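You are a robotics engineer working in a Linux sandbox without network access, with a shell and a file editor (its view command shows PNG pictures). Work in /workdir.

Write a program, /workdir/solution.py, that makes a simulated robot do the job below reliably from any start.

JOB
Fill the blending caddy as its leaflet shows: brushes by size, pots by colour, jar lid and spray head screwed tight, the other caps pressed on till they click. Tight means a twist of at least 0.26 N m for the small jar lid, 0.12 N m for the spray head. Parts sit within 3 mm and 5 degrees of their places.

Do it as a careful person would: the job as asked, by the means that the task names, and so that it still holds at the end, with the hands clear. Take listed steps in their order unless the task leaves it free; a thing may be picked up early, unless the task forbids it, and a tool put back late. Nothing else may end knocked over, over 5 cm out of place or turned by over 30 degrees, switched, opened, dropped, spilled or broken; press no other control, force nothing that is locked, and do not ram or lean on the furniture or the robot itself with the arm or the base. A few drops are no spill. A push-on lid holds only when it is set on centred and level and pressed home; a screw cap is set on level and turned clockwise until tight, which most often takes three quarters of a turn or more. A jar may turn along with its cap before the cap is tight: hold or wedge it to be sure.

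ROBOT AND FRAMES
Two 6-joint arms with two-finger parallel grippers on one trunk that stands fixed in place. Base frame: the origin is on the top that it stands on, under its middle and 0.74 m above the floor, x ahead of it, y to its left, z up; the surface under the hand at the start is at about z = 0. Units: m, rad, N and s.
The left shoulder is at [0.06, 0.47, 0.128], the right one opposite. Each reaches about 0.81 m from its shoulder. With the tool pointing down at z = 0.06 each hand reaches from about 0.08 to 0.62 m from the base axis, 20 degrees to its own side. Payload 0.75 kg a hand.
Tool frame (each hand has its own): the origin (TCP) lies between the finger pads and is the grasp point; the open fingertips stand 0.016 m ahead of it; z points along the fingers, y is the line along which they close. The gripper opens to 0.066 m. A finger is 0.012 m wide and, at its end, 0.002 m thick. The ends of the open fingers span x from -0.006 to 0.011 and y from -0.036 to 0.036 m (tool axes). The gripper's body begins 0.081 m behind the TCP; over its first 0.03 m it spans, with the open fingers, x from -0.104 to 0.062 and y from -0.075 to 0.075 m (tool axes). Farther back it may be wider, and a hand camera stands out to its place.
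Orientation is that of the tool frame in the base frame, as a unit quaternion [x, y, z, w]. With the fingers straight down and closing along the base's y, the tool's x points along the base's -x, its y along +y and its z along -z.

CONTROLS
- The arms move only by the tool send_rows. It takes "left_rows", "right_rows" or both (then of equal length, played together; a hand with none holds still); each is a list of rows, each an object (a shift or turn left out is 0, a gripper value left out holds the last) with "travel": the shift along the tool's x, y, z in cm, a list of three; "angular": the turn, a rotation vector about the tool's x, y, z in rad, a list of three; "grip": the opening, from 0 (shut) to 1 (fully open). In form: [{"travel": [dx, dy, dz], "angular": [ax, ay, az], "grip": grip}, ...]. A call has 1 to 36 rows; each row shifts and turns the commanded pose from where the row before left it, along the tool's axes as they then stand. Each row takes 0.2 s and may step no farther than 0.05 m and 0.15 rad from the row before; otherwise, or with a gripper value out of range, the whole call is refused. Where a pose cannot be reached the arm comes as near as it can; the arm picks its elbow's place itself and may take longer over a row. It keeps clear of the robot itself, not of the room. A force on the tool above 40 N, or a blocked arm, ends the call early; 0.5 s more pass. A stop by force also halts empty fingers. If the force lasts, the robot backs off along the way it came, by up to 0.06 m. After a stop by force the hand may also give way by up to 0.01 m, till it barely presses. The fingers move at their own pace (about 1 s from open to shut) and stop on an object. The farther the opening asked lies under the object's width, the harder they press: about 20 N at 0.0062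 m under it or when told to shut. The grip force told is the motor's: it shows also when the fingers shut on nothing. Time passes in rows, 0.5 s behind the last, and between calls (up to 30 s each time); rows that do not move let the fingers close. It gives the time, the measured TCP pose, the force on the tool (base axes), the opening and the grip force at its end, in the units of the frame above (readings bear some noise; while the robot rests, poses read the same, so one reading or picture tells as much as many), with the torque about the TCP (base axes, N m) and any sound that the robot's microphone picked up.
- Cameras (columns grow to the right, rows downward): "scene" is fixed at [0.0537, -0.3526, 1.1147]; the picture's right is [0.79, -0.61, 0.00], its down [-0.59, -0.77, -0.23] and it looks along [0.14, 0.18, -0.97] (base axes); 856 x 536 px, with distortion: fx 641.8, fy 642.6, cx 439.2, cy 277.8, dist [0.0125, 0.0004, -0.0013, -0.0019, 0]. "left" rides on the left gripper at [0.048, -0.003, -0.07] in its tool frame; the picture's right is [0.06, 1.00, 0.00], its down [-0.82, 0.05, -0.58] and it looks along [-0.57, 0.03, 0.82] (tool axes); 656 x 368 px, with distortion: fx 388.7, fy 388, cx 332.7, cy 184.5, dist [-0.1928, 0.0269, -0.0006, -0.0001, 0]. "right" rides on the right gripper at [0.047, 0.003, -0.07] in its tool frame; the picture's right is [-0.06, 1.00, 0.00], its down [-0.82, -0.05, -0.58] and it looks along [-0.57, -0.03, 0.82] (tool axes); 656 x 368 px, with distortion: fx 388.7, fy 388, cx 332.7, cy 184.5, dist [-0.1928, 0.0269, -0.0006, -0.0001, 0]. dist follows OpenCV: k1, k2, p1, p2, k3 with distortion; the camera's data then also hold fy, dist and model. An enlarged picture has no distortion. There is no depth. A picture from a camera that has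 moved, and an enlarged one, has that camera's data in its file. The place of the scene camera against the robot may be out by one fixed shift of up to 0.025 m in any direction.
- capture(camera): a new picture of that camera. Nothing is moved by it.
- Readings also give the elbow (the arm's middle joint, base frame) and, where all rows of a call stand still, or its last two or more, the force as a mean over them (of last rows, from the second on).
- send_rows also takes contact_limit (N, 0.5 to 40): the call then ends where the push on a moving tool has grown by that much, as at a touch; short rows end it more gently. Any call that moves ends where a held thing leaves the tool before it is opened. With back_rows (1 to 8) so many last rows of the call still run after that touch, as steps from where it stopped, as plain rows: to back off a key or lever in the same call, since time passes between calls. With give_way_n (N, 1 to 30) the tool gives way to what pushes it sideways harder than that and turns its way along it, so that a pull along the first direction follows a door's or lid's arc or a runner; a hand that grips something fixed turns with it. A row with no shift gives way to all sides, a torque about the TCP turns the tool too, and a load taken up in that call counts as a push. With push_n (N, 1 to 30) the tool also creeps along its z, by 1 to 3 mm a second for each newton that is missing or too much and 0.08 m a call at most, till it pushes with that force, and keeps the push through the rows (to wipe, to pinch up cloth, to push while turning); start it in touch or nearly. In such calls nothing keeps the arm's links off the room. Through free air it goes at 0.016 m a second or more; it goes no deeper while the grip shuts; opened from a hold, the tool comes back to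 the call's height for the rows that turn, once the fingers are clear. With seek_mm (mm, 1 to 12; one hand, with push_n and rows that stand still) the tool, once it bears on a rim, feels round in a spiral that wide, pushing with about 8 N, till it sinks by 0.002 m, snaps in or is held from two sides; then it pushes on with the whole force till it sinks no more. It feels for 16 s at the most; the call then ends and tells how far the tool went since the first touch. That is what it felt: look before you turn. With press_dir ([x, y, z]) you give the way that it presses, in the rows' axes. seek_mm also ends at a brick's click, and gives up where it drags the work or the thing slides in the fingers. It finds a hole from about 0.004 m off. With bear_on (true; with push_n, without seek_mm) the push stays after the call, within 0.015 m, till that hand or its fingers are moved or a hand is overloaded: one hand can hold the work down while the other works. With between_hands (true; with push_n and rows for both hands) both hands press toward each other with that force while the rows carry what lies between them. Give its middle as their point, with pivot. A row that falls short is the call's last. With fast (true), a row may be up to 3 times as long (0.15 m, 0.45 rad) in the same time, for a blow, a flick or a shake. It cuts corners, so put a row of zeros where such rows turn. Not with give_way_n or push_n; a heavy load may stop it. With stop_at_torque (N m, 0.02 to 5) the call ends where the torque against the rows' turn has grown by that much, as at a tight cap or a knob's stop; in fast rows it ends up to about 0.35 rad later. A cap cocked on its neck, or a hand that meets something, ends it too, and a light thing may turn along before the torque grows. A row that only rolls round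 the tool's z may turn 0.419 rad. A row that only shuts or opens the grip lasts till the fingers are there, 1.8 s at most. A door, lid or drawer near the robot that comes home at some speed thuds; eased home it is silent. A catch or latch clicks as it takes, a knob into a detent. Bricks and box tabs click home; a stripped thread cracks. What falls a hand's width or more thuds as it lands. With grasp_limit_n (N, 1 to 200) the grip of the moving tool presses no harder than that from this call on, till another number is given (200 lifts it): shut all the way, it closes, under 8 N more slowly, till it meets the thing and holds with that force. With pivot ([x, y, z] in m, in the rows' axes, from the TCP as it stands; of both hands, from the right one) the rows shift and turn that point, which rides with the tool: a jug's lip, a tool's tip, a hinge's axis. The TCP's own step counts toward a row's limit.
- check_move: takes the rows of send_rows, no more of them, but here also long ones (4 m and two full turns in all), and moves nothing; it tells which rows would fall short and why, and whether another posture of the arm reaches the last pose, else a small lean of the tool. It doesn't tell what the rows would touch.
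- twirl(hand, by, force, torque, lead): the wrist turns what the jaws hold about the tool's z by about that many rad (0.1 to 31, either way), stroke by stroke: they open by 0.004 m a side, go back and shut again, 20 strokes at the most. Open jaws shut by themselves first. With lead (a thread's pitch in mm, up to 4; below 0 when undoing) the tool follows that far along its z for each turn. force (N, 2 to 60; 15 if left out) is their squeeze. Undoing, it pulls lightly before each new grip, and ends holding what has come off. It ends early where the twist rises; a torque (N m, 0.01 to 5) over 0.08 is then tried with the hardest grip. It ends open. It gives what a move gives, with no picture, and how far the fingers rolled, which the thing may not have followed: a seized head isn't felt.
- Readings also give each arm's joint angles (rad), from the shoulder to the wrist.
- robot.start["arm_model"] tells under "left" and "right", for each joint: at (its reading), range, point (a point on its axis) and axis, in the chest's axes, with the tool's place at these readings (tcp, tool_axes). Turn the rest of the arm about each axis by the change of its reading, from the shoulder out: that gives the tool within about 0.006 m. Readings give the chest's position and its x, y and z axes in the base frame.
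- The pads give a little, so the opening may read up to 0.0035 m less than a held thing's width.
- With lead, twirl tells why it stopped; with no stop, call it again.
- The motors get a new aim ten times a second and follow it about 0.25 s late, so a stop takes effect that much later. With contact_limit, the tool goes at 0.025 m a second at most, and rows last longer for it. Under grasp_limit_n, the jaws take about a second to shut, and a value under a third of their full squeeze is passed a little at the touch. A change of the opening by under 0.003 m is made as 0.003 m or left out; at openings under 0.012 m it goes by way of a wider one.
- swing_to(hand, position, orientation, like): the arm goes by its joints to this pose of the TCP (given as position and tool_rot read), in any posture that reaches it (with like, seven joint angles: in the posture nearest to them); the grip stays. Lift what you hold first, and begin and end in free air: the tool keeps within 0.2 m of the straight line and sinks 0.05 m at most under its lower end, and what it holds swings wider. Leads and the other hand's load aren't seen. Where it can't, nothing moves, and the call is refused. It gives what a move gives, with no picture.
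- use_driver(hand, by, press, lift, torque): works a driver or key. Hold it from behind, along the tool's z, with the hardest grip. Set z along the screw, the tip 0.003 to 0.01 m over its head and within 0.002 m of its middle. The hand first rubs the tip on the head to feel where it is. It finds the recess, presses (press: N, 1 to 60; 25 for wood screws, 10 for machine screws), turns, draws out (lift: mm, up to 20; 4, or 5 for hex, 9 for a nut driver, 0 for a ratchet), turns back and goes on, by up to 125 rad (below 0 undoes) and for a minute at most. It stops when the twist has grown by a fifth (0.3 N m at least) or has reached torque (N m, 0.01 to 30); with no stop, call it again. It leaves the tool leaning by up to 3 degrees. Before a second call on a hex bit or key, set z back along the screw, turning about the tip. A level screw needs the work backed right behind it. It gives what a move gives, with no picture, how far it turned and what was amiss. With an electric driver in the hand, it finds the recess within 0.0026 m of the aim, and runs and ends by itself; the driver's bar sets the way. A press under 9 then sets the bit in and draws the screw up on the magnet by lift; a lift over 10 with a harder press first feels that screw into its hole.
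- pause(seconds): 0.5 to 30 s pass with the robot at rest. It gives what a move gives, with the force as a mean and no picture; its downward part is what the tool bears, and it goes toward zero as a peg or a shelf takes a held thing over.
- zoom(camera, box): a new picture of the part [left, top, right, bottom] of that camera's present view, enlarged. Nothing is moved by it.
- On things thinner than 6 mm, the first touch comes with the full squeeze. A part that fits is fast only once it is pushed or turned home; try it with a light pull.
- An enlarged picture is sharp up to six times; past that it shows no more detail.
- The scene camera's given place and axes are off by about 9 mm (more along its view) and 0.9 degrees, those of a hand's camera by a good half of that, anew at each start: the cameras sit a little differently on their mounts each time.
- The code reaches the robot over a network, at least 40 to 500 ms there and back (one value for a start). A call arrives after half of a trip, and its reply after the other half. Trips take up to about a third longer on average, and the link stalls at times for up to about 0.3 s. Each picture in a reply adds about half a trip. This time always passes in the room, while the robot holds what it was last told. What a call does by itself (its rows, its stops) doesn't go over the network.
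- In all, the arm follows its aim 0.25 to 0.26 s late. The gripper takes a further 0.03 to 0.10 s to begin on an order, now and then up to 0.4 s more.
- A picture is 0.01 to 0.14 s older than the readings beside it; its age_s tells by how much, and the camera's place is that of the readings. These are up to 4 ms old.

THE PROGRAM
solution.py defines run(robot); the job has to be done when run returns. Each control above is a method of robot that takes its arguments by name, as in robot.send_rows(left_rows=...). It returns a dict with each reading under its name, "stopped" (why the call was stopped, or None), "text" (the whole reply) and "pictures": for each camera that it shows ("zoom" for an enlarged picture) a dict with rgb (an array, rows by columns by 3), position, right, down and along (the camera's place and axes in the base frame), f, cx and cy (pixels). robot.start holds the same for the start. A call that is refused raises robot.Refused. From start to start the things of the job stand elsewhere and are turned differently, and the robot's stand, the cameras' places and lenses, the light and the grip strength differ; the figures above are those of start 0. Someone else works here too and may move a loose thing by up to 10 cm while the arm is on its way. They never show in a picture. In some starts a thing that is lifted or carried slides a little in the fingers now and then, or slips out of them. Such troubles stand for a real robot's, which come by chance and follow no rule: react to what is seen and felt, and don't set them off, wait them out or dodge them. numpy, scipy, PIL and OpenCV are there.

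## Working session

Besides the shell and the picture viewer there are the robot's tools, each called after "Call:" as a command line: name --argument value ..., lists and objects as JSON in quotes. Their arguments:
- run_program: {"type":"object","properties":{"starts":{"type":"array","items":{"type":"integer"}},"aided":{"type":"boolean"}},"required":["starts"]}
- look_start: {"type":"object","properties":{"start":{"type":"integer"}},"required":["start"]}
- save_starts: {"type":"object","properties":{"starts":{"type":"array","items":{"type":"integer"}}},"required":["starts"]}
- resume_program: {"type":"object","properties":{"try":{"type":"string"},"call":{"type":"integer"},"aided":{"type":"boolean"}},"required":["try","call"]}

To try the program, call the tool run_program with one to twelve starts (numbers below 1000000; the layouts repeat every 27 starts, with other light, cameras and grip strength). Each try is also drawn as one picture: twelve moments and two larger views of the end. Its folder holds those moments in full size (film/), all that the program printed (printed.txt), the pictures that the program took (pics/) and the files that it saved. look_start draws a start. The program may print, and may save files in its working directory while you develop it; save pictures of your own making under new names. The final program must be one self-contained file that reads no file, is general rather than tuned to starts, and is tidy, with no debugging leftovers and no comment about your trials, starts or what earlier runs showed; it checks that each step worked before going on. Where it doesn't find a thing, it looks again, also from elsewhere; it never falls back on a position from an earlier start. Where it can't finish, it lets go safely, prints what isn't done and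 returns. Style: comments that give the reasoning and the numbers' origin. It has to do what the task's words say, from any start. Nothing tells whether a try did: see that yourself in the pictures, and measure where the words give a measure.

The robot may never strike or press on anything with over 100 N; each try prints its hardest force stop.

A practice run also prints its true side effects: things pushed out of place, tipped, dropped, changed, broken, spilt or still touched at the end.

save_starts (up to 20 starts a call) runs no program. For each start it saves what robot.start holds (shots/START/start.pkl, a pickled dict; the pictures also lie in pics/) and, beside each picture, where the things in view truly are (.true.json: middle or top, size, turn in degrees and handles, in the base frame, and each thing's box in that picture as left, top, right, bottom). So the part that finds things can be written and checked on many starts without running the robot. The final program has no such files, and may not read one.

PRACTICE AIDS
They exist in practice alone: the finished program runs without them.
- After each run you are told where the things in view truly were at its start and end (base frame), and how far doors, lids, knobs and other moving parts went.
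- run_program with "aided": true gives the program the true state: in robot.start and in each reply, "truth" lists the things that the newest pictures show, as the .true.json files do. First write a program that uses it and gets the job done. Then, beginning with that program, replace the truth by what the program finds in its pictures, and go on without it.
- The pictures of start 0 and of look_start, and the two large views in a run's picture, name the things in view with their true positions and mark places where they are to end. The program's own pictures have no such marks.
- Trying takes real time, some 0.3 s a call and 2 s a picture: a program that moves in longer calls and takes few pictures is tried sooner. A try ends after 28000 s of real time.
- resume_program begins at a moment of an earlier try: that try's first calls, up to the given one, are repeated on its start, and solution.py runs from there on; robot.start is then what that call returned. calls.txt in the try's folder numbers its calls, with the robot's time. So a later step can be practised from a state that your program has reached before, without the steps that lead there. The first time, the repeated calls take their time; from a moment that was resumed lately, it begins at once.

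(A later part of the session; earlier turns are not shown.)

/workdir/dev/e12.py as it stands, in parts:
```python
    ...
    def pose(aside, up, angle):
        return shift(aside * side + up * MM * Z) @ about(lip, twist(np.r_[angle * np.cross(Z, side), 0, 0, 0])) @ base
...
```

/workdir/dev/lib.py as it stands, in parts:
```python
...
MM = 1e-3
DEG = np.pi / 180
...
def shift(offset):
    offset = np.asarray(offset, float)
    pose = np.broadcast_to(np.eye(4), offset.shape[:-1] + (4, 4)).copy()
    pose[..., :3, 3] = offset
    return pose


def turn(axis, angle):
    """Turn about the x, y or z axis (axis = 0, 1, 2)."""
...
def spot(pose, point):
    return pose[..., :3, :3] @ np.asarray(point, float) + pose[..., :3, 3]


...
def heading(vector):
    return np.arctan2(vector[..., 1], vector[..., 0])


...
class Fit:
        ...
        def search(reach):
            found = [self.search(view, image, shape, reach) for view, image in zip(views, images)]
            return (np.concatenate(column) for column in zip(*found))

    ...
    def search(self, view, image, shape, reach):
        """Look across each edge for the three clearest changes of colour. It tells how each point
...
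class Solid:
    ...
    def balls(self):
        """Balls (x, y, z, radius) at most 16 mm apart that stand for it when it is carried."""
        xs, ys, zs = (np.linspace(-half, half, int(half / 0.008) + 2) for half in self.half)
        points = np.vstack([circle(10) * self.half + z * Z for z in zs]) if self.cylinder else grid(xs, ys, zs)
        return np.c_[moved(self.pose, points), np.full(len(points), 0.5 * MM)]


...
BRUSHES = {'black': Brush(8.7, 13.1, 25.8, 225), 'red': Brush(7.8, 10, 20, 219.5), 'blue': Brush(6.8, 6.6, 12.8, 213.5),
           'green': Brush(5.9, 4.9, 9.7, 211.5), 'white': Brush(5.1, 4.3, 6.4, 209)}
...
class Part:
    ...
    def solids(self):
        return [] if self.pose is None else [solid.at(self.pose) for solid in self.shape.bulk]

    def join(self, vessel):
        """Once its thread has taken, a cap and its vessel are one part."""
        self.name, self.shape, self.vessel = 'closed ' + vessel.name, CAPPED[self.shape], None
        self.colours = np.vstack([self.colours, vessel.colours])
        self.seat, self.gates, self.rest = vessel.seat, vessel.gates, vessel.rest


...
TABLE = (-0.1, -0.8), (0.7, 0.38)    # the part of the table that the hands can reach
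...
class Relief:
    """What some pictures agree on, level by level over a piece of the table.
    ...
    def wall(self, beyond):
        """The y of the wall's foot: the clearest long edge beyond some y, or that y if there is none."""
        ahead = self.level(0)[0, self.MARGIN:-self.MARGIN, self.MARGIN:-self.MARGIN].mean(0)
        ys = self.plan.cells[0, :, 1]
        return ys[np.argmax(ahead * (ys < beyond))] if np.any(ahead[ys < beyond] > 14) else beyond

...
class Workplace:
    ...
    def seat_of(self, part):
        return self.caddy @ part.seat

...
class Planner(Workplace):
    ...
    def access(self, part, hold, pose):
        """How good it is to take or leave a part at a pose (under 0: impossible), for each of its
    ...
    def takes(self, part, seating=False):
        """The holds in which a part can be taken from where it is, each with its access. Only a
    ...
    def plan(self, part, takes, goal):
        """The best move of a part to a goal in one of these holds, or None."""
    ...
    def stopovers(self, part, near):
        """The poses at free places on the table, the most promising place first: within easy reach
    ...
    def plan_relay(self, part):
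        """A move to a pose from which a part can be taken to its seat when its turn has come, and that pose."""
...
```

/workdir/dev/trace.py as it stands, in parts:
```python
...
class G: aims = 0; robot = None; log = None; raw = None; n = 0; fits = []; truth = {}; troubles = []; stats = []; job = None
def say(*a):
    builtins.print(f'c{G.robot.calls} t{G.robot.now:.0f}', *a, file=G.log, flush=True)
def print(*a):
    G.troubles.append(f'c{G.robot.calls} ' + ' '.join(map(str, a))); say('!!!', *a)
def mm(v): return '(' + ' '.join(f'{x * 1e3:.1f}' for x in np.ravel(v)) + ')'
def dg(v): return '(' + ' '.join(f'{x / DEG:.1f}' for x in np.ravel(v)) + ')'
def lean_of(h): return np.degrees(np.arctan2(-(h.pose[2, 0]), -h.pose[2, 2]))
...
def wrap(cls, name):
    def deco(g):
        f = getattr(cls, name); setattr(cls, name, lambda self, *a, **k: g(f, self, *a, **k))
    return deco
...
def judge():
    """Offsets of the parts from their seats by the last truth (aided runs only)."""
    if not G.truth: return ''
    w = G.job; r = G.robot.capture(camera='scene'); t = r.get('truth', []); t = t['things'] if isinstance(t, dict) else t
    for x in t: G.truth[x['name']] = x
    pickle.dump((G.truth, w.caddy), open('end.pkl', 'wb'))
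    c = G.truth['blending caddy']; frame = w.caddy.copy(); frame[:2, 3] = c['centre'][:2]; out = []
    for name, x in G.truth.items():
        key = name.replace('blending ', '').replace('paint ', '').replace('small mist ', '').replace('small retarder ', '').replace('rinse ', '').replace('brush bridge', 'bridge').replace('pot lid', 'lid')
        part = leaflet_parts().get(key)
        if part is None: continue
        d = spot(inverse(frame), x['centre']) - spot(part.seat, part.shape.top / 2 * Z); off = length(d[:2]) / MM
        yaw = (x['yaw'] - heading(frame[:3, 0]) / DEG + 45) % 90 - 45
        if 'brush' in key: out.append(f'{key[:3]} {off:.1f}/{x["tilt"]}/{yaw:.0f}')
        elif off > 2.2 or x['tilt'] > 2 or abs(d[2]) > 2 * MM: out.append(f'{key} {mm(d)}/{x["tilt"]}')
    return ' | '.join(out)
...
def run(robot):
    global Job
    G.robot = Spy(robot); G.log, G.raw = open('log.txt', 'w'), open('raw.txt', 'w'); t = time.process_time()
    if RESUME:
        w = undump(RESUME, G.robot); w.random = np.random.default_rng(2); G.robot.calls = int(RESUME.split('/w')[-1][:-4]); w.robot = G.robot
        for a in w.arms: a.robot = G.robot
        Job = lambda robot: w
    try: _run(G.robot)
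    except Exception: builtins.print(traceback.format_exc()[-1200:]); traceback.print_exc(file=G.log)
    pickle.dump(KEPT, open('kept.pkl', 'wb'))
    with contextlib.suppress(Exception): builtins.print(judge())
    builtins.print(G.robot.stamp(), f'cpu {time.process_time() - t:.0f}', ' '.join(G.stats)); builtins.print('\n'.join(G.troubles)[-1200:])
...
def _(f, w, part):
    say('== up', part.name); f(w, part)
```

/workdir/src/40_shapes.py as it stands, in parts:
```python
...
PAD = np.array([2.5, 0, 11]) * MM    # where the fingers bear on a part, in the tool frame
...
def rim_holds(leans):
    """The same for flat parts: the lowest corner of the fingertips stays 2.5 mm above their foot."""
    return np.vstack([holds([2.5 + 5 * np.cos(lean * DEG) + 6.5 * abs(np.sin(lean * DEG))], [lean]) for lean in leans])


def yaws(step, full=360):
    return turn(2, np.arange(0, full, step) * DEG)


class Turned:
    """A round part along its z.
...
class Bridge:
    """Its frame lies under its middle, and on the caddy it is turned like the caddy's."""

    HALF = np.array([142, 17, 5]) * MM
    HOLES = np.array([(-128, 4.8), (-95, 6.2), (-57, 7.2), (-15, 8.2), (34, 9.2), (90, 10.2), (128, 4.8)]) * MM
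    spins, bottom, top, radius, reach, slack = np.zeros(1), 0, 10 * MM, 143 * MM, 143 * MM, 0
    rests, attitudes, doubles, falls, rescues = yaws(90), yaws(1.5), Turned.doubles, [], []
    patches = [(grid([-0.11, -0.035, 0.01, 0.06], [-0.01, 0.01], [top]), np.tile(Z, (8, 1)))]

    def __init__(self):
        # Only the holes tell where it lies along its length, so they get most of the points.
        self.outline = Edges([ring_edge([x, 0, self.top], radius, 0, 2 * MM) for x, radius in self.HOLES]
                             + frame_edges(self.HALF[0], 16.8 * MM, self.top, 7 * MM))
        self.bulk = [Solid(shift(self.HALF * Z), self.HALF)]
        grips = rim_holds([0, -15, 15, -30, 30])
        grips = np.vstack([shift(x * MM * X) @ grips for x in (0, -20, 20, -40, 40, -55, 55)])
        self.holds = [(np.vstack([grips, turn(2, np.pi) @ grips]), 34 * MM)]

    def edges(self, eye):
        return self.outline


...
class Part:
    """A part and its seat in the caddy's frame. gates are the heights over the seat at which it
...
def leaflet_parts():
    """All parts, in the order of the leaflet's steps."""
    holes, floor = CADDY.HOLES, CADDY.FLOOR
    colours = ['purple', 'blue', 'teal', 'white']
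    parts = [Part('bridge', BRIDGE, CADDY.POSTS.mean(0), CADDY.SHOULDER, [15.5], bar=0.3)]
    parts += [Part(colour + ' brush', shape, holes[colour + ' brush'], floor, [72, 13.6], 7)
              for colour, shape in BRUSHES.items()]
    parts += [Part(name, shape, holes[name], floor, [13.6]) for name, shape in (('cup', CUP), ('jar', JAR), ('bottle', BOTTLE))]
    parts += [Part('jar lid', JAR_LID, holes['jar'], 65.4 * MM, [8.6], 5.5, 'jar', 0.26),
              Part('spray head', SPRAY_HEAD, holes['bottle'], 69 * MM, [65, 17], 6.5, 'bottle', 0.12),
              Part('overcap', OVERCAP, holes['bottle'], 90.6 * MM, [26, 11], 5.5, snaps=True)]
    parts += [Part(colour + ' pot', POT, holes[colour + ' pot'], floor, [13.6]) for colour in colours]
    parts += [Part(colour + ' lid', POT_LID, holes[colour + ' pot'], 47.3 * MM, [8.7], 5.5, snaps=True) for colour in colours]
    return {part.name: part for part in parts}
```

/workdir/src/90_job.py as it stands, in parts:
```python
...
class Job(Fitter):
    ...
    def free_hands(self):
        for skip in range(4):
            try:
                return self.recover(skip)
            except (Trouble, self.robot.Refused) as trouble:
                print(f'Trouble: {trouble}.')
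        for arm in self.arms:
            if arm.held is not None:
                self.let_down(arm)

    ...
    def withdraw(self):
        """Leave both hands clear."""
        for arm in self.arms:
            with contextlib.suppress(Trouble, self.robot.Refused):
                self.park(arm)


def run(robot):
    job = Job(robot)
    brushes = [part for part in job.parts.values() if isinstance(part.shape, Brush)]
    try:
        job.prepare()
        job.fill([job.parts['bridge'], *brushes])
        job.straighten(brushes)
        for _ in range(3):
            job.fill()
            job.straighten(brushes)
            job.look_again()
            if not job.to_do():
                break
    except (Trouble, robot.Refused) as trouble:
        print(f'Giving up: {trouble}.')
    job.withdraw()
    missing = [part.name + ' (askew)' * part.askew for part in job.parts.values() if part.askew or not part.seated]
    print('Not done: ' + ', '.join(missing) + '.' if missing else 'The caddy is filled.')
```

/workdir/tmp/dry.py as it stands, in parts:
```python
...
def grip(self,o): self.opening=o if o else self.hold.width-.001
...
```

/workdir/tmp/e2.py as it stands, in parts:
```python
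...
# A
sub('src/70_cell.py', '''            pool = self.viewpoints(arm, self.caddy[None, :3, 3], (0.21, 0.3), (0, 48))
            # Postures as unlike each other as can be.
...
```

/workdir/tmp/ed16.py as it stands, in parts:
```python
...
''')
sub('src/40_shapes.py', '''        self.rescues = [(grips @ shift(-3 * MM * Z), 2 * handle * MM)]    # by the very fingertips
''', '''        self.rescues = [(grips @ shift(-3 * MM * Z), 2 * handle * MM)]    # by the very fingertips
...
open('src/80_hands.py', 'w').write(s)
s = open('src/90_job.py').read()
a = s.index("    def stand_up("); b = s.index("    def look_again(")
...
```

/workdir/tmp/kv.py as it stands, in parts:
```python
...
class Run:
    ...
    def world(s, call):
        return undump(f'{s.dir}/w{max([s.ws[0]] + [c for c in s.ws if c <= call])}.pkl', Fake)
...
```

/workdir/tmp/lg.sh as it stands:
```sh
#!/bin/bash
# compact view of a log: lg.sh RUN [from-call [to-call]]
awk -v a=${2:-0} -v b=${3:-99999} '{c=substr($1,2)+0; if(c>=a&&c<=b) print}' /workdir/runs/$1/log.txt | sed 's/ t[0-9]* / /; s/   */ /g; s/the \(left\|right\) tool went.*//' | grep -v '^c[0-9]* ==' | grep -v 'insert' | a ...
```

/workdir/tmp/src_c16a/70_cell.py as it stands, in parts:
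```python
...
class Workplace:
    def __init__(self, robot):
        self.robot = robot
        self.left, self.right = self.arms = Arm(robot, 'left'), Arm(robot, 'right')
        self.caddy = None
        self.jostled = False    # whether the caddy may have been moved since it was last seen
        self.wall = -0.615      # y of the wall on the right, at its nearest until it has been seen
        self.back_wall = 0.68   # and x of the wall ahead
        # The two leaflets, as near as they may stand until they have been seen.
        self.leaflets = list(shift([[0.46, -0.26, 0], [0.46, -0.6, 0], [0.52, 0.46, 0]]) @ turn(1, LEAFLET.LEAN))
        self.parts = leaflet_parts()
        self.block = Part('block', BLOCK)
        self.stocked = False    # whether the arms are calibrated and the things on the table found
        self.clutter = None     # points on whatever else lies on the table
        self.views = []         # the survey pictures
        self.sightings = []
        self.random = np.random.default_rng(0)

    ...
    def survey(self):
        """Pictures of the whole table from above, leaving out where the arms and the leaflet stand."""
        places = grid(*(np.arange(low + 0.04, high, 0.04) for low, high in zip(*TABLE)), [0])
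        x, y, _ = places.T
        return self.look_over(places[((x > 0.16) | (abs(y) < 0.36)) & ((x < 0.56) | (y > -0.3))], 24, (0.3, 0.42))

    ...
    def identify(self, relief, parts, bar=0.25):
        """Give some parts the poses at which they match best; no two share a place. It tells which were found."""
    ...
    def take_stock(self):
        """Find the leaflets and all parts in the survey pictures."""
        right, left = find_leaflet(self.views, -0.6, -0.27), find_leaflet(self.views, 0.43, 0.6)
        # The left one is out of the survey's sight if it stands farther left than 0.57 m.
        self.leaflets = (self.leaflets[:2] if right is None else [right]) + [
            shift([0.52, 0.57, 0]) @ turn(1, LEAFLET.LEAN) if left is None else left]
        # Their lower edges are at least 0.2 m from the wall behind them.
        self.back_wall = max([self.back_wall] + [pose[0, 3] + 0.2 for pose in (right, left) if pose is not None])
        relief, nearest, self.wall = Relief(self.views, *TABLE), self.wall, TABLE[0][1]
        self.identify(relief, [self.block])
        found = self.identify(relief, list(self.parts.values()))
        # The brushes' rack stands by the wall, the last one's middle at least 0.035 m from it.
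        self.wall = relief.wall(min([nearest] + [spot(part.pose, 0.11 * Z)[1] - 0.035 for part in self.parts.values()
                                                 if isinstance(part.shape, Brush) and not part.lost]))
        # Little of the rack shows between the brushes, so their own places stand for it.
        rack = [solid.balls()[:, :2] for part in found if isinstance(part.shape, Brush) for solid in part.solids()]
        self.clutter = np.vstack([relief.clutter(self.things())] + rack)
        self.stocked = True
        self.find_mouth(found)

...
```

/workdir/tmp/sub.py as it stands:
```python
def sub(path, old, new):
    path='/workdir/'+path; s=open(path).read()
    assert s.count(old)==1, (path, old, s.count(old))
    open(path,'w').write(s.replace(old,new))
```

View /workdir/tmp/a.jpg

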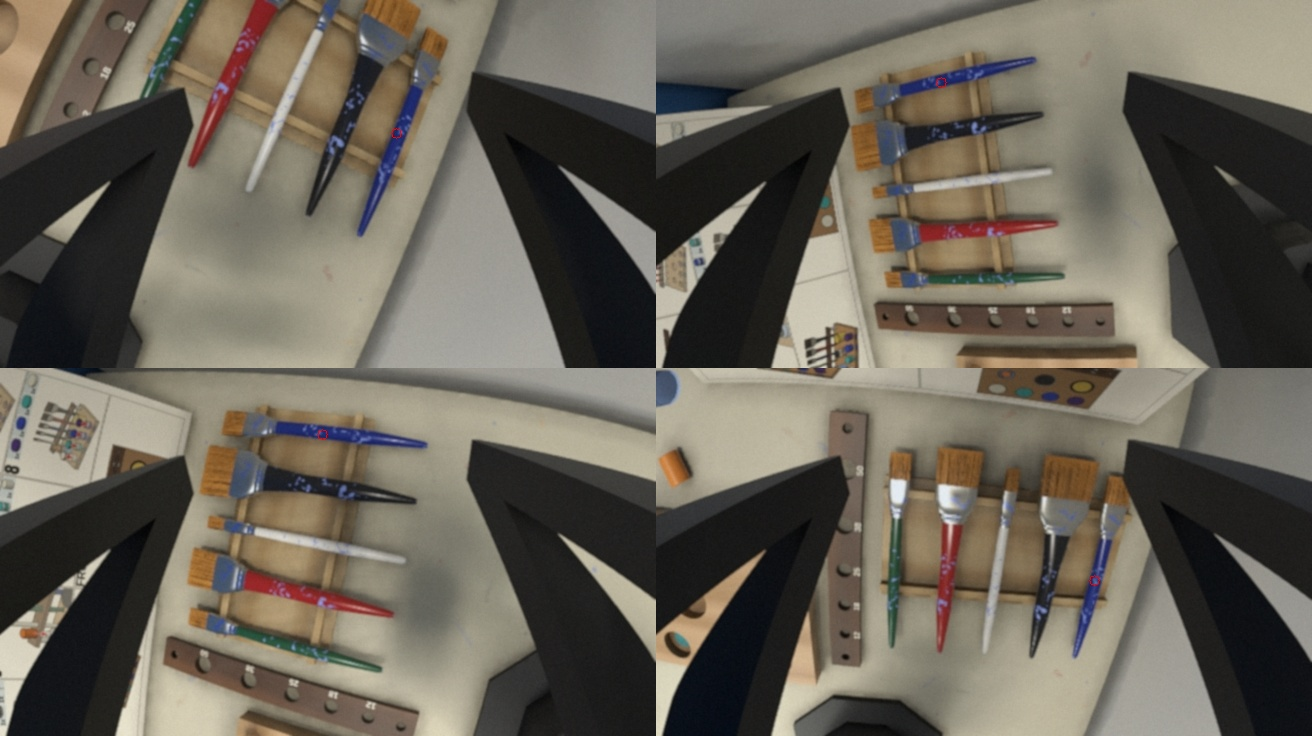

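```bash
cd /workdir/tmp; cat > ed17.py <<'EOF'
from sub import sub
import os
os.chdir('/workdir')
sub('src/70_cell.py', '''        relief, nearest, self.wall = Relief(self.views, *TABLE), self.wall, TABLE[0][1]
        self.identify(relief, [self.block])
        found = self.identify(relief, list(self.parts.values()))
        # The brushes' rack stands by the wall, the last one's middle at least 0.035 m from it.
        self.wall = relief.wall(min([nearest] + [spot(part.pose, 0.11 * Z)[1] - 0.035 for part in self.parts.values()
                                                 if isinstance(part.shape, Brush) and not part.lost]))
        # Little of the rack shows between the brushes, so their own places stand for it.
        rack = [solid.balls()[:, :2] for part in found if isinstance(part.shape, Brush) for solid in part.solids()]
''', '''        nearest = self.wall
        for again in (False, True):
            if again:    # with the wall known better, the cameras get farther
                self.views += self.survey()
            relief, self.wall = Relief(self.views, *TABLE), TABLE[0][1]
            self.identify(relief, [self.block])
            found = self.identify(relief, list(self.parts.values()))
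            brushes = [part for part in found if isinstance(part.shape, Brush)]
            # Their rack stands by the wall, the last one's middle at least 0.035 m from it.
            self.wall = relief.wall(min([nearest] + [spot(part.pose, 0.11 * Z)[1] - 0.035 for part in brushes]))
            if len(brushes) == len(BRUSHES):
                break
        # Little of the rack shows between the brushes, so their own places stand for it.
        rack = [solid.balls()[:, :2] for part in brushes for solid in part.solids()]
''')
EOF
python3 ed17.py; cd ..; cat src/50_space.py; cat tmp/dry.py | head -60; tmp/lg.sh 063_start191 0 175 | cut -c1-600
```

```text
# ------------------------------------------------------------------------------------------------
# Keeping clear of things
# ------------------------------------------------------------------------------------------------

def box_balls(low, high, pad):
    """Balls (x, y, z, radius) that stand for a box: large ones inside, small ones along its edges."""
    low, high = np.array(low), np.array(high)
    radius = (high - low).min() / 2
    inner = grid(*(np.linspace(a + radius, b - radius, int((b - a) / radius / 1.7 + 0.1)) for a, b in zip(low, high)))
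    outer = grid(*(np.linspace(a, b, int((b - a) / 0.02) + 2) for a, b in zip(low, high)))
    outer = outer[np.sum((outer == low) | (outer == high), 1) >= 2]
    return np.vstack([np.c_[inner, np.full(len(inner), radius + pad)], np.c_[outer, np.full(len(outer), pad)]])


# The gripper in its tool frame, measured in pictures: slide rail, camera, motor, second camera.
GRIPPER_BODY = np.vstack([
    box_balls([-0.025, -0.075, -0.1], [0.042, 0.075, -0.073], 3 * MM),
    box_balls([0.03, -0.011, -0.092], [0.063, 0.011, -0.068], 3 * MM),
    box_balls([-0.03, -0.03, -0.135], [0.03, 0.03, -0.1], 3 * MM),
    box_balls([-0.11, -0.024, -0.14], [-0.025, 0.024, -0.093], 4 * MM)])
WRIST_BALLS = np.array([[0, 0, z, 0.042] for z in (-0.15, -0.175, -0.2)])
FOREARM_BALLS = np.array([[0, 0, z, 0.042] for z in np.linspace(0, 0.27, 10)])
UPPER_ARM_BALLS = np.array([[0, 0, z, 0.05] for z in np.linspace(0.18, 0.3, 4)] + [[0.06, 0, 0.3, 0.055]])
FAR = 0.03    # more room than this is no better


def finger_balls(opening):
    balls = []
    for z in (0.016, 0.009, 0.001, -0.008, -0.018, -0.029, -0.041, -0.053, -0.065):
        low, high, inner, outer = finger_section(z, opening)
        pad = 0.3 * MM + 0.03 * (0.016 - z)
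        balls += [[x, side * y, z, pad] for side in (-1, 1) for y in (inner, outer)
                  for x in np.linspace(low, high, 2 if z > -0.005 else 4)]
    return np.array(balls)


def arm_solids(arm):
    """An arm as an obstacle for the other one."""
    frames = arm.base @ link_frames(arm.angles)
    shoulder, elbow, wrist, tool = frames[1, :3, 3], frames[2, :3, 3], frames[4, :3, 3], frames[6]
    reach = arm.opening / 2
    return [rod(shoulder, elbow, 0.07), rod(elbow, wrist, 0.045), rod(wrist, spot(tool, -0.1 * Z), 0.045),
            box(tool, [-0.025, -0.075, -0.1], [0.063, 0.075, -0.068]),
            box(tool, [-0.11, -0.024, -0.14], [0, 0.024, -0.093])] + [
        box(tool, [low, -reach - width, z - 0.021], [high, reach + width, z])
        for z in (0.016, -0.005, -0.026, -0.047)
        for low, high, _, width in [finger_section(z - 0.021, 0)]] + arm.cargo()


class Space:
    """The room that an arm has, with its fingers at some opening and perhaps a part in them.

    cargo are balls in the tool frame. upright is the direction in the tool frame that has to keep
    pointing up, for things that could spill.
    """

    def __init__(self, arm, solids, opening, cargo=np.zeros((0, 4)), upright=None):
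        self.arm, self.solids, self.upright = arm, solids, upright
        self.hand = np.vstack([GRIPPER_BODY, cargo, finger_balls(opening), WRIST_BALLS])
        self.bulky = len(GRIPPER_BODY) + len(cargo)
        self.radii = np.r_[self.hand[:, 3], FOREARM_BALLS[:, 3], UPPER_ARM_BALLS[:, 3]]

    def room(self, angles, floor=True, allowed=0):
        """For each set of angles the least gap to any obstacle, over what is allowed for each;
        negative if it collides or is NaN.

        Without floor, the table only counts where it is hit: low grasps have to come close to it.
        """
        flat = np.reshape(angles, (-1, 6))
        room = np.full(len(flat), -1.0)
        usable = np.flatnonzero(self.arm.in_range(flat))
        for some in np.split(usable, range(500, len(usable), 500)):
            room[some] = (self.gaps(flat[some], floor) - (allowed[some] if np.ndim(allowed) else allowed)).min(1)
        return room.reshape(np.shape(angles)[:-1])

    def gaps(self, angles, floor=True):
        """For each set of angles, the gaps to each solid, to the table and to the arm itself."""
        frames = self.arm.base @ link_frames(angles)
        balls = np.concatenate([moved(frames[:, 6], self.hand[:, :3]), moved(frames[:, 3], FOREARM_BALLS[:, :3]),
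                                moved(frames[:, 1], UPPER_ARM_BALLS[:, :3])], 1)
        gaps = np.full((len(angles), len(self.solids) + 2), FAR)
        table = (balls[..., 2] - self.radii).min(1)
        gaps[:, -2] = np.where(floor | (table < 0), table, FAR)
        # The hand and its cargo against the arm's own forearm, a rod 0.03 m in radius.
        own = moved(inverse(frames[:, 3]) @ frames[:, 6], self.hand[:self.bulky, :3])
        own[..., 2] -= np.clip(own[..., 2], 0, FOREARM - 0.03)
        own = (length(own) - 0.03 - self.radii[:self.bulky]).min(1)
        gaps[:, -1] = np.where(own < 0, own, FAR)
        low, high = (balls - self.radii[:, None]).min(1) - FAR, (balls + self.radii[:, None]).max(1) + FAR
        for index, solid in enumerate(self.solids):
            near = np.flatnonzero(np.all((high > solid.low) & (low < solid.high), 1))
            if len(near):
                reach = self.radii[:, None] + FAR
                which, ball = np.nonzero(np.all((balls[near] + reach > solid.low) & (balls[near] - reach < solid.high), 2))
                apart = np.full((len(near), len(self.radii)), FAR)
                apart[which, ball] = solid.distance(balls[near[which], ball]) - self.radii[ball]
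                gaps[near, index] = apart.min(1)
        return gaps

    def levelled(self, path, ends):
        """The nearest postures in which the cargo is as upright as at the ends of its way."""
        if self.upright is None:
            return path
        tools = self.arm.tool_at(path)
        allowed = angle_between(self.arm.tool_at(ends)[:, :3, :3] @ self.upright, Z).max()
        righting = untwist(swing(tools[..., :3, :3] @ self.upright, Z))
        excess = np.maximum(1 - allowed / (length(righting) + 1e-9), 0)
        return self.arm.angles_for(about(tools[..., :3, 3], twist(righting * excess[..., None])) @ tools)

    def route(self, start, goal, margin=0.012):
        """Legs of a way through free air. Near its two ends it needs no more room than they have."""
        if not self.arm.in_range(goal):
            raise Trouble(f'the {self.arm.name} arm cannot reach there')
        # A joint may have come to rest a little beyond the range that is planned in.
        start = np.clip(start, JOINT_LOW + self.arm.offsets + 1.01 * JOINT_RESERVE, JOINT_HIGH + self.arm.offsets - 1.01 * JOINT_RESERVE)
        ends = np.array([start, goal])
        end_places, end_gaps = self.arm.tool_at(ends)[:, :3, 3], self.gaps(ends)
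        # Only what an end all but touches may be passed closer than 3 mm.
        end_gaps = np.minimum(end_gaps, np.maximum(end_gaps.min(1, keepdims=True), 3 * MM))

        def leg(a, b):
            path = np.linspace(a, b, int(span(a, b) / 0.008) + 2)
            path[1:-1] = self.levelled(path[1:-1], ends) if len(path) > 2 else path[1:-1]
            if not abs(np.diff(path, axis=0)).max() < 0.25:
                return None
            away = length(self.arm.tool_at(path)[:, None, :3, 3] - end_places)
            needed = np.minimum(margin, (end_gaps - 1.5 * MM + 0.1 * away[..., None]).min(1))
            clear = all(self.room(path[::step], allowed=needed[::step]).min() >= 0 for step in (5, 1))
            return path if clear else None

        def straightened(stops):
            legs, at = [], 0
            while at < len(stops) - 1:
                for to in range(len(stops) - 1, at, -1):
                    path = leg(stops[at], stops[to])
                    if path is not None:
                        break
                else:
                    return None
                legs.append(path)
                at = to
            return legs

        # Straight, or over the top: both ends raised to one height.
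        for height in np.arange(end_places[:, 2].min(), 0.46, 0.04):
            lift = shift(np.maximum(height - end_places[:, 2:], 0) * Z)
            raised = self.arm.angles_for(lift @ self.arm.tool_at(ends))
            legs = straightened([start, *raised[self.room(raised) > margin], goal])
            if legs:
                return legs
        # Else two trees of random stops grow toward each other.
        rng = np.random.default_rng(0)
        trees = [[[start]], [[goal]]]
        for attempt in range(1500):
            mine, other = trees[attempt % 2], trees[1 - attempt % 2]
            stop = start + (goal - start) * rng.uniform(-0.1, 1.1, 6) + rng.normal(size=6) * rng.uniform(0.1, 0.9)
            branch = min(mine, key=lambda stops: span(stops[-1], stop))
            stop = self.levelled(branch[-1] + (stop - branch[-1]) * min(1, 0.3 / span(branch[-1], stop)), ends)
            if self.room(stop) < 0 or leg(branch[-1], stop) is None:
                continue
            mine.append(branch + [stop])
            meet = min(other, key=lambda stops: span(stops[-1], stop))
            if leg(stop, meet[-1]) is not None:
                stops = mine[-1] + meet[::-1]
                legs = straightened(stops[::-1] if attempt % 2 else stops)
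                if legs:
                    return legs
        raise Trouble(f'no free way for the {self.arm.name} arm')


from ortho import *
import lib
class Fake:
    class Refused(Exception): pass
STATE={}
def put(arm,angles):
    r=angles-arm.offsets
    for _ in range(3): r=r+angles-arm.true_angles(r)
    arm.readings=r; arm.goal=angles
def follow(self,*legs,speed=1.,opening=None,load=None,free=True):
    STATE['t']+=.2*sum(len(self.timed(l,speed)) for l in legs)+.7; put(self,legs[-1][-1])
    if opening is not None: self.opening=opening
def guide(self,pose,touching=False,load=None):
    a=self.angles_for(pose)
    if np.isnan(a).any(): raise Trouble('end of reach')
    put(self,a); return 0
def grip(self,o): self.opening=o if o else self.hold.width-.001
Arm.follow,Arm.guide,Arm.grip,Arm.take_hold=follow,guide,grip,lambda s:None
def roll(self,a): self.readings=self.readings+a*np.eye(6)[5]; return 0
Arm.roll=roll
def lean(h): return np.degrees(np.arctan2(-h.pose[2,0],-h.pose[2,2]))
class Dry(Job):
    def picture(self,arm): return None
    def sight_part(self,v,part): return part.pose
    def sight_held(self,arm,v): return 1
    def find_caddy(self): self.jostled=False
    def fit_caddy(self,v,p): return type('F',(),dict(count=0,share=0))
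    def sight_caddy(self,v,bar): return self.caddy
    def sight_brush(self,part):
        self.look_down_on(spot(self.seat_of(part),part.shape.top*Z)); k=part.name,self.parts['white lid'].seated
        part.askew=k not in STATE; STATE[k]=1
        if part.askew: part.pose=self.seat_of(part)@part.shape.leaning(.007*circle(16)[self.random.integers(16)])@turn(2,self.random.uniform(-.2,.2))
    def seen_seated(self,views,part,bar): return True
    def calibrate(self): pass
    def take_stock(self): pass
    def sight_foot(self,h,v,p): return p
    def search(self,part): part.lost=False
    def descend(self,arm,tool,touch,passed=-np.inf):
        h=max(passed-.001,0); arm.guide(shift(h*Z)@tool); return h
    def press(self,arm,tool): arm.held.snaps=False
    def twist_tight(self,arm,helper):
        helper.hold=Hold(helper,None,arm.held.shape.foot,FULL_OPENING); self.centre_on_foot(helper,arm.tool@arm.grasp); self.back_off(helper); return 1
    def join_vessel(self,arm):
        cap,vessel=arm.held,self.parts[arm.held.vessel]; lower=shift(-CAPPED[cap.shape].height*Z)
        cap.join(self.parts.pop(vessel.name)); arm.hold,arm.origin=arm.hold.at(inverse(lower)@arm.hold.pose),vessel.pose; arm.first_grasp=arm.grasp=arm.grasp@lower
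    def take(self,part,hold):
        arm=super().take(part,hold); r=Space(arm,self.obstacles(arm,part),hold.opening).room(arm.angles,floor=False)
        self.note_=f'{part.name}:{arm.name[0]}{lean(hold):.0f}'+('g' if hold.gap<.005 else '')+(f'w{hold.width*1e3:.0f}' if hold.width!=part.shape.holds[0][1] else '')+(f'({r*1e3:.0f})' if r<.005 else ''); self.flag=r<.005
        return arm
    def release(self,arm,pose):
        part=arm.held; r=Space(arm,self.obstacles(arm,part),arm.hold.opening).room(arm.angles,floor=False); e=arm.ease(arm.angles); seat=self.over_seat(part,pose) and np.cos(heading((inverse(self.seat_of(part))@pose)[:3,0])-part.shape.spins).max()>.99
        if self.flag or not seat or r<.005 or e<.5 or VERB: OUT.append(self.note_+('' if seat else '>S')+(f'[{r*1e3:.0f}]' if r<.005 else '')+(f'e{e:.1f}' if e<.5 else ''))
        super().release(arm,pose)
VERB='-v' in sys.argv
def state(n):
    w=undump(f'/workdir/data/s{n}.pkl',Fake); w.__class__=Dry; w.robot=Fake; w.jostled=False; Part.bar=.2; Part.askew=False; w.random=np.random.default_rng(1); STATE.clear(); STATE['t']=0
    return w
if __name__=='__main__':
  for n in map(int,[a for a in sys.argv[1:] if a!='-v']):
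    w=state(n); OUT=[]; t=time.time(); lib.print=lambda s:OUT.append('!'+s) if '!'+s not in OUT else None
 |calibrated 29 |stocked [] -0.63 [[0.516, -0.358], [0.52, 0.57]]
c94 take bridge right lean 0 head 90 w 34.0 gap 7.0 at (323.9 -305.8 0.2) |SHORT from [ 1.09 -0.07 2.12 -0.55 0.77 2.2 ] goal [ 0.55 -0.01 2.13 0. 1.02 0.57] at [ 0.62 -0.04 2.1 0.04 1.01 0.58] ["right joints allow a turn about the tool's z of: [2.443, -3.491]"]
c95 !!! Trouble: the right arm fell short by 0.041 m. |fit caddy 91/2080 (3.0 -2.4 -0.1) (4.5) |fit caddy 1818/1916 (49.0 -27.7 -0.2) (-8.7) |fit caddy 712/2015 (-16.3 -17.7 -0.3) (-8.7) |fit caddy 627/1490 (114.3 -37.7 -0.3) (-8.7) |search bridge |found {'bridge': '(-0.0 -39.7 0.0) up 1.00 z 0.005', 'red brush': '(-0.7 -16.3 0.6) up -0.01 z 0.022', 'green brush': '(-1.5 -16.8 1.1) up -0.02 z 0.020'}
c122 !!! Trouble: neither hand can get at the bridge. |fit caddy 1886/2000 (-0.0 -0.1 -0.2) (-0.0) |search bridge |found {'bridge': '(-0.1 0.1 0.0) up 1.00 z 0.005', 'white brush': '(7.6 -22.9 -11.0) up -0.00 z 0.007'}
c148 !!! Trouble: neither hand can get at the bridge. |fit caddy 1797/1921 (0.0 -0.1 0.4) (-0.0) |search bridge
```

```bash
cd /workdir/tmp; cat > ed18.py <<'EOF'
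from sub import sub
import os
os.chdir('/workdir')
sub('src/40_shapes.py', "    rests, attitudes, doubles, falls, rescues = yaws(90), yaws(1.5), Turned.doubles, [], []\n", "    rests, attitudes, doubles, falls = yaws(90), yaws(1.5), Turned.doubles, []\n")
sub('src/40_shapes.py', '''        grips = rim_holds([0, -15, 15, -30, 30])
        grips = np.vstack([shift(x * MM * X) @ grips for x in (0, -20, 20, -40, 40, -55, 55)])
        self.holds = [(np.vstack([grips, turn(2, np.pi) @ grips]), 34 * MM)]
''', '''        # It is held near its middle, unless that is hemmed in.
        self.holds, self.rescues = (
            [(np.vstack([turn(2, half) @ shift(x * MM * X) @ rim_holds([0, -15, 15, -30, 30]) for half in (0, np.pi) for x in xs]), 34 * MM)]
            for xs in ((0, -20, 20, -40, 40, -55, 55), (-80, 80, -105, 105, -125, 125)))
''')
EOF
python3 ed18.py; cd ..; python3 build.py dev/trace.py; cd tmp; cat > q2.py <<'EOF'
from kv import *
r = Run('063_start191'); print(r.ws)
w = r.world(r.ws[2]); w.random = np.random.default_rng(0); p = w.parts['bridge']
for h, m, a in w.takes(p): print(h.arm.name, h.gap, h.cost, sorted(set((spot(h.pose, PAD)[:, 0] * 1e3).round())), m.max().round(2))
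mv, stop = w.plan_relay(p); print(mm(spot(mv.hold.pose, PAD)), mv.take, mv.leave, mm(stop[:3, 3]))
EOF
OMP_NUM_THREADS=1 python3 q2.py
```

```text
[94, 122, 148, 176, 205, 234, 260, 289]
right 0.007 0.6 [np.float64(-125.0), np.float64(-105.0)] 1.58
right 0.004 1.0 [np.float64(-125.0), np.float64(-105.0)] 1.32
right 0.0025 1.4 [np.float64(-125.0), np.float64(-105.0)] 1.14Traceback (most recent call last):
  File "/workdir/tmp/q2.py", line 5, in <module>
    mv, stop = w.plan_relay(p); print(mm(spot(mv.hold.pose, PAD)), mv.take, mv.leave, mm(stop[:3, 3]))
               ~~~~~~~~~~~~^^^
  File "/workdir/dev/lib.py", line 2127, in plan_relay
    raise Trouble(f'there is no way to bring the {part.name} within reach')
lib.Trouble: there is no way to bring the bridge within reach
```

```bash
cd /workdir/tmp; cat >> q2.py <<'EOF'
EOF
python3 - <<'EOF'
s = open('/workdir/tmp/q2.py').read().split('mv, stop')[0] + '''
takes = w.takes(p); st = list(w.stopovers(p, w.right)); print(len(st), [mm(s[0][:2, 3]) for s in st])
for stops in st[:3]:
    for s in stops: print(w.access(p, takes[0][0], s)[0].max().round(2), w.plan(p, takes, s) is not None)
'''
open('/workdir/tmp/q2.py', 'w').write(s)
EOF
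OMP_NUM_THREADS=1 python3 q2.py
```

```text
[94, 122, 148, 176, 205, 234, 260, 289]
right 0.007 0.6 [np.float64(-125.0), np.float64(-105.0)] 1.58
right 0.004 1.0 [np.float64(-125.0), np.float64(-105.0)] 1.32
right 0.0025 1.4 [np.float64(-125.0), np.float64(-105.0)] 1.14
0 []
```

```bash
cd /workdir/tmp; python3 - <<'EOF'
s = open('/workdir/tmp/q2.py').read().split('takes = w')[0] + '''
mv = w.plan(p, w.takes(p, True), w.seat_of(p)); print(mv and (mm(spot(mv.hold.pose, PAD)), mv.take, mv.leave, mv.ease))
print(w.access(p, w.takes(p, True)[0][0], w.seat_of(p))[0].max())
'''
open('/workdir/tmp/q2.py', 'w').write(s)
EOF
OMP_NUM_THREADS=1 python3 q2.py | tail -2; cd ..; tmp/lg.sh 062_start206 | grep -n "spray" | cut -c1-2500
```

```text
('(-105.0 0.0 10.1)', np.float64(1.5807049783785891), np.float64(2.9504223376807555), np.float64(1.0))
3.0532306285656508
33:c1178 take spray head left lean -50 head -90 w 27.4 gap 7.0 at (502.3 28.0 15.6) |sight 131/174 m0.61 moved (-1.0 0.9 0.5) |held w 25.7 off (1.6 0.0 -1.1) ease 1.0 |ih 60/105 slip (-0.6 -0.2 -0.8) (0.4 0.0 -0.3) w 25.7 |ih 63/105 slip (-0.0 -0.1 -0.0) (-0.1 0.0 0.1) w 25.7 |caddy 46/51 (-0.0 0.1 -0.1) |d 66 -> 7.9 B |hook |d 9 -> 8.5 B |hook |d 9 -> 8.0 B |hook |d 9 -> 8.2 B |hook |d 9 -> 8.2 B |hook |d 9 -> 8.5 B |hook |d 9 -> 7.7 B |hook |d 9 -> 7.7 B |ih 68/108 slip (0.4 0.3 0.5) (-1.1 -0.0 -0.2) w 25.6 |caddy 62/71 (4.3 4.1 -0.1) |d 66 -> 7.0 B |hook |d 7 -> 7.2 B |hook |d 7 -> 7.1 B |hook |d 7 -> 7.2 B |hook |d 7 -> 7.2 B |hook |d 7 -> 7.4 B |hook |d 7 -> 7.0 B |hook |d 7 -> 6.5 |run down: sunk 7.0 to (7.8 3.0 -0.4) |ih 103/130 slip (-0.1 -0.8 -0.2) (2.3 0.0 0.7) w 25.6 |foot 89/119 moved (-1.2 1.0 1.3) |foot 86/126 moved (0.0 1.3 0.6) |foot 81/127 moved (-0.9 0.0 3.0) |foot 86/128 moved (1.4 4.7 -1.4) |twist f0.13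 f0.07 f0.10 0.11 0.11 0.12 0.11 0.11 0.14 0.11 0.09 0.10 0.16 0.11 0.13 0.15 0.12 0.13 0.12 0.16 / / f0.10 f0.10 f0.11 0.14 0.14 0.14 0.17 0.13 0.17 0.12 0.15 0.16 0.10 0.13 0.11 0.18 0.23 0.30 0.32 0.51 / / f0.09 f0.13 f0.10 0.43 0.58 / => 0.26 |ih 88/129 slip (0.6 -0.4 0.7) (-0.6 -0.2 0.4) w 25.6 |ih 88/130 slip (-0.0 0.0 -0.0) (-0.0 0.0 0.0) w 25.6 |caddy 6/39
```

```bash
cd /workdir; python3 - <<'EOF'
import re, glob, collections, numpy as np
H = collections.defaultdict(list)
for d in sorted(glob.glob('runs/0[56][0-9]_start*')):
    if int(d[5:8]) < 55: continue
    name = None
    try: lines = open(d + '/log.txt').read().split('\n')
    except: continue
    for l in lines:
        m = re.search(r' insert (.*) ease', l)
        if m: name = m[1]
        if ' take ' in l or '== ' in l: name = None
        m = re.search(r'descend touch \S+ -> (\S+)', l)
        if m and name: H[re.sub(r'^(purple|blue|teal|white|black|red|green) ', '', name)].append(float(m[1]))
for k, v in H.items():
    c = collections.Counter(int(round(x)) for x in v); print(k, len(v), ' '.join(f'{a}:{c[a]}' for a in sorted(c)))
EOF
```

```text
jar 26 -1:1 0:4 1:3 2:2 3:2 4:5 5:1 6:3 9:3 10:1 14:1
bottle 15 -1:1 0:7 1:2 2:1 10:3 17:1
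jar lid 18 1:3 2:5 3:2 5:1 7:1 8:3 9:2 10:1
closed jar 97 -2:2 -1:5 0:4 2:1 5:18 6:20 8:1 9:1 10:1 11:3 12:21 13:18 15:1 16:1
spray head 40 1:1 4:6 5:3 6:1 7:7 8:8 13:1 15:1 16:3 17:8 18:1
closed bottle 22 -2:4 -1:4 0:3 1:1 8:4 10:1 11:1 12:2 14:2
overcap 15 0:1 1:5 2:2 10:2 11:3 12:2
pot 50 -1:5 0:34 1:4 3:1 13:2 14:2 15:2
lid 62 -2:1 -1:12 0:25 1:10 2:1 3:1 7:3 8:5 9:4
bridge 33 -1:9 0:20 1:2 3:1 4:1
brush 361 -6:2 -5:3 -4:12 -3:21 -2:56 -1:93 0:85 1:29 2:6 3:4 4:3 5:3 7:11 8:16 14:13 24:1 30:1 64:1 76:1
cup 82 -2:2 -1:4 0:6 6:1 7:1 8:3 9:6 10:19 11:20 12:7 13:6 14:4 18:2 19:1
```

```bash
cd /workdir/tmp; cat > ed19.py <<'EOF'
from sub import sub
import os
os.chdir('/workdir')
sub('src/40_shapes.py', "[65, 17], 6.5, 'bottle'", "[65, 17], 11, 'bottle'")
sub('src/70_cell.py', '''        self.robot = robot
''', '''        self.robot = robot
        self.mishaps = Trouble, robot.Refused, ValueError    # the last if a fit or a plan had nothing to work on
''')
s = open('src/90_job.py').read()
s = s.replace('except (Trouble, self.robot.Refused) as', 'except self.mishaps as').replace('except (Trouble, robot.Refused) as', 'except job.mishaps as').replace('suppress(Trouble, self.robot.Refused)', 'suppress(*self.mishaps)')
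open('src/90_job.py', 'w').write(s)
sub('dev/trace.py', "w.robot = G.robot\n", "w.robot = G.robot; w.mishaps = Trouble, robot.Refused\n")
sub('dev/trace.py', "say('!!!', *a)\n", "say('!!!', *a)\n    if isinstance(sys.exc_info()[1], ValueError): traceback.print_exc(file=G.log)\n")
sub('dev/trace.py', '''    say('== up', part.name); f(w, part)''', '''    say('== up', part.name); f(w, part)
@wrap(Job, 'pinch_for')
def _(f, w, part):
    h = f(w, part); say('  pinch', h and f'{h.arm.name} z {spot(h.pose, PAD)[2] * 1e3:.0f} lean {lean_of(h):.0f} head {heading(h.pose[:3, 1]) / DEG:.0f}'); return h''')
sub('dev/trace.py', "elif off > 2.2 or", "elif off < 20 and not key.endswith(' lid') and (off > 2.2 or x['tilt'] > 2 or abs(d[2]) > 2 * MM) or off > 20 and not key.endswith(' lid') and G.job.parts[key].seated or key.endswith(' lid') and off < 20 and (off > 2.2 or")
sub('dev/trace.py', "abs(d[2]) > 2 * MM: out.append", "abs(d[2]) > 2 * MM): out.append")
sub('tmp/dry.py', 'def grip(self,o):', 'def grip(self,o,force=0):')
sub('tmp/dry.py', 'w.jostled=False; Part.bar', 'w.jostled=False; w.mishaps=(Trouble,); Part.bar')
EOF
python3 ed19.py; cd ..; python3 build.py dev/trace.py; grep -n "elif off" dev/trace.py; cd tmp; (OMP_NUM_THREADS=1 python3 dry.py 9 24 > d1.out 2>&1 &) ; OMP_NUM_THREADS=1 python3 a6.py 0 3 8 12 21 2>&1 | cut -c1-200; sleep 25; cat d1.out | cut -c1-600
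```

```text
179:        elif off < 20 and not key.endswith(' lid') and (off > 2.2 or x['tilt'] > 2 or abs(d[2]) > 2 * MM) or off > 20 and not key.endswith(' lid') and G.job.parts[key].seated or key.endswith(' lid') and off < 20 and (off > 2.2 or x['tilt'] > 2 or abs(d[2]) > 2 * MM): out.append(f'{key} {mm(d)}/{x["tilt"]}')
0 26s jar r0 v0.19 m0.40
3 24s jar r0 v0.25 m0.45
8 25s jar r0 v0.23 m0.44
12 26s jar r0 v0.25 m0.38 | teal pot r1 v0.35 m0.31
21 26s jar r0 v0.22 m0.42 | overcap r9 v0.24 m0.58
9 cpu 51 mv 690 black brush:r-55>S blue brush:r-75>S | | jar lid:l30>S spray head:r-60(2)[5] |
24 cpu 77 mv 715 | | jar:l40>S bottle:l30>S jar lid:r-30(1) spray head:r-100w4>S white lid:l-10>S |
```

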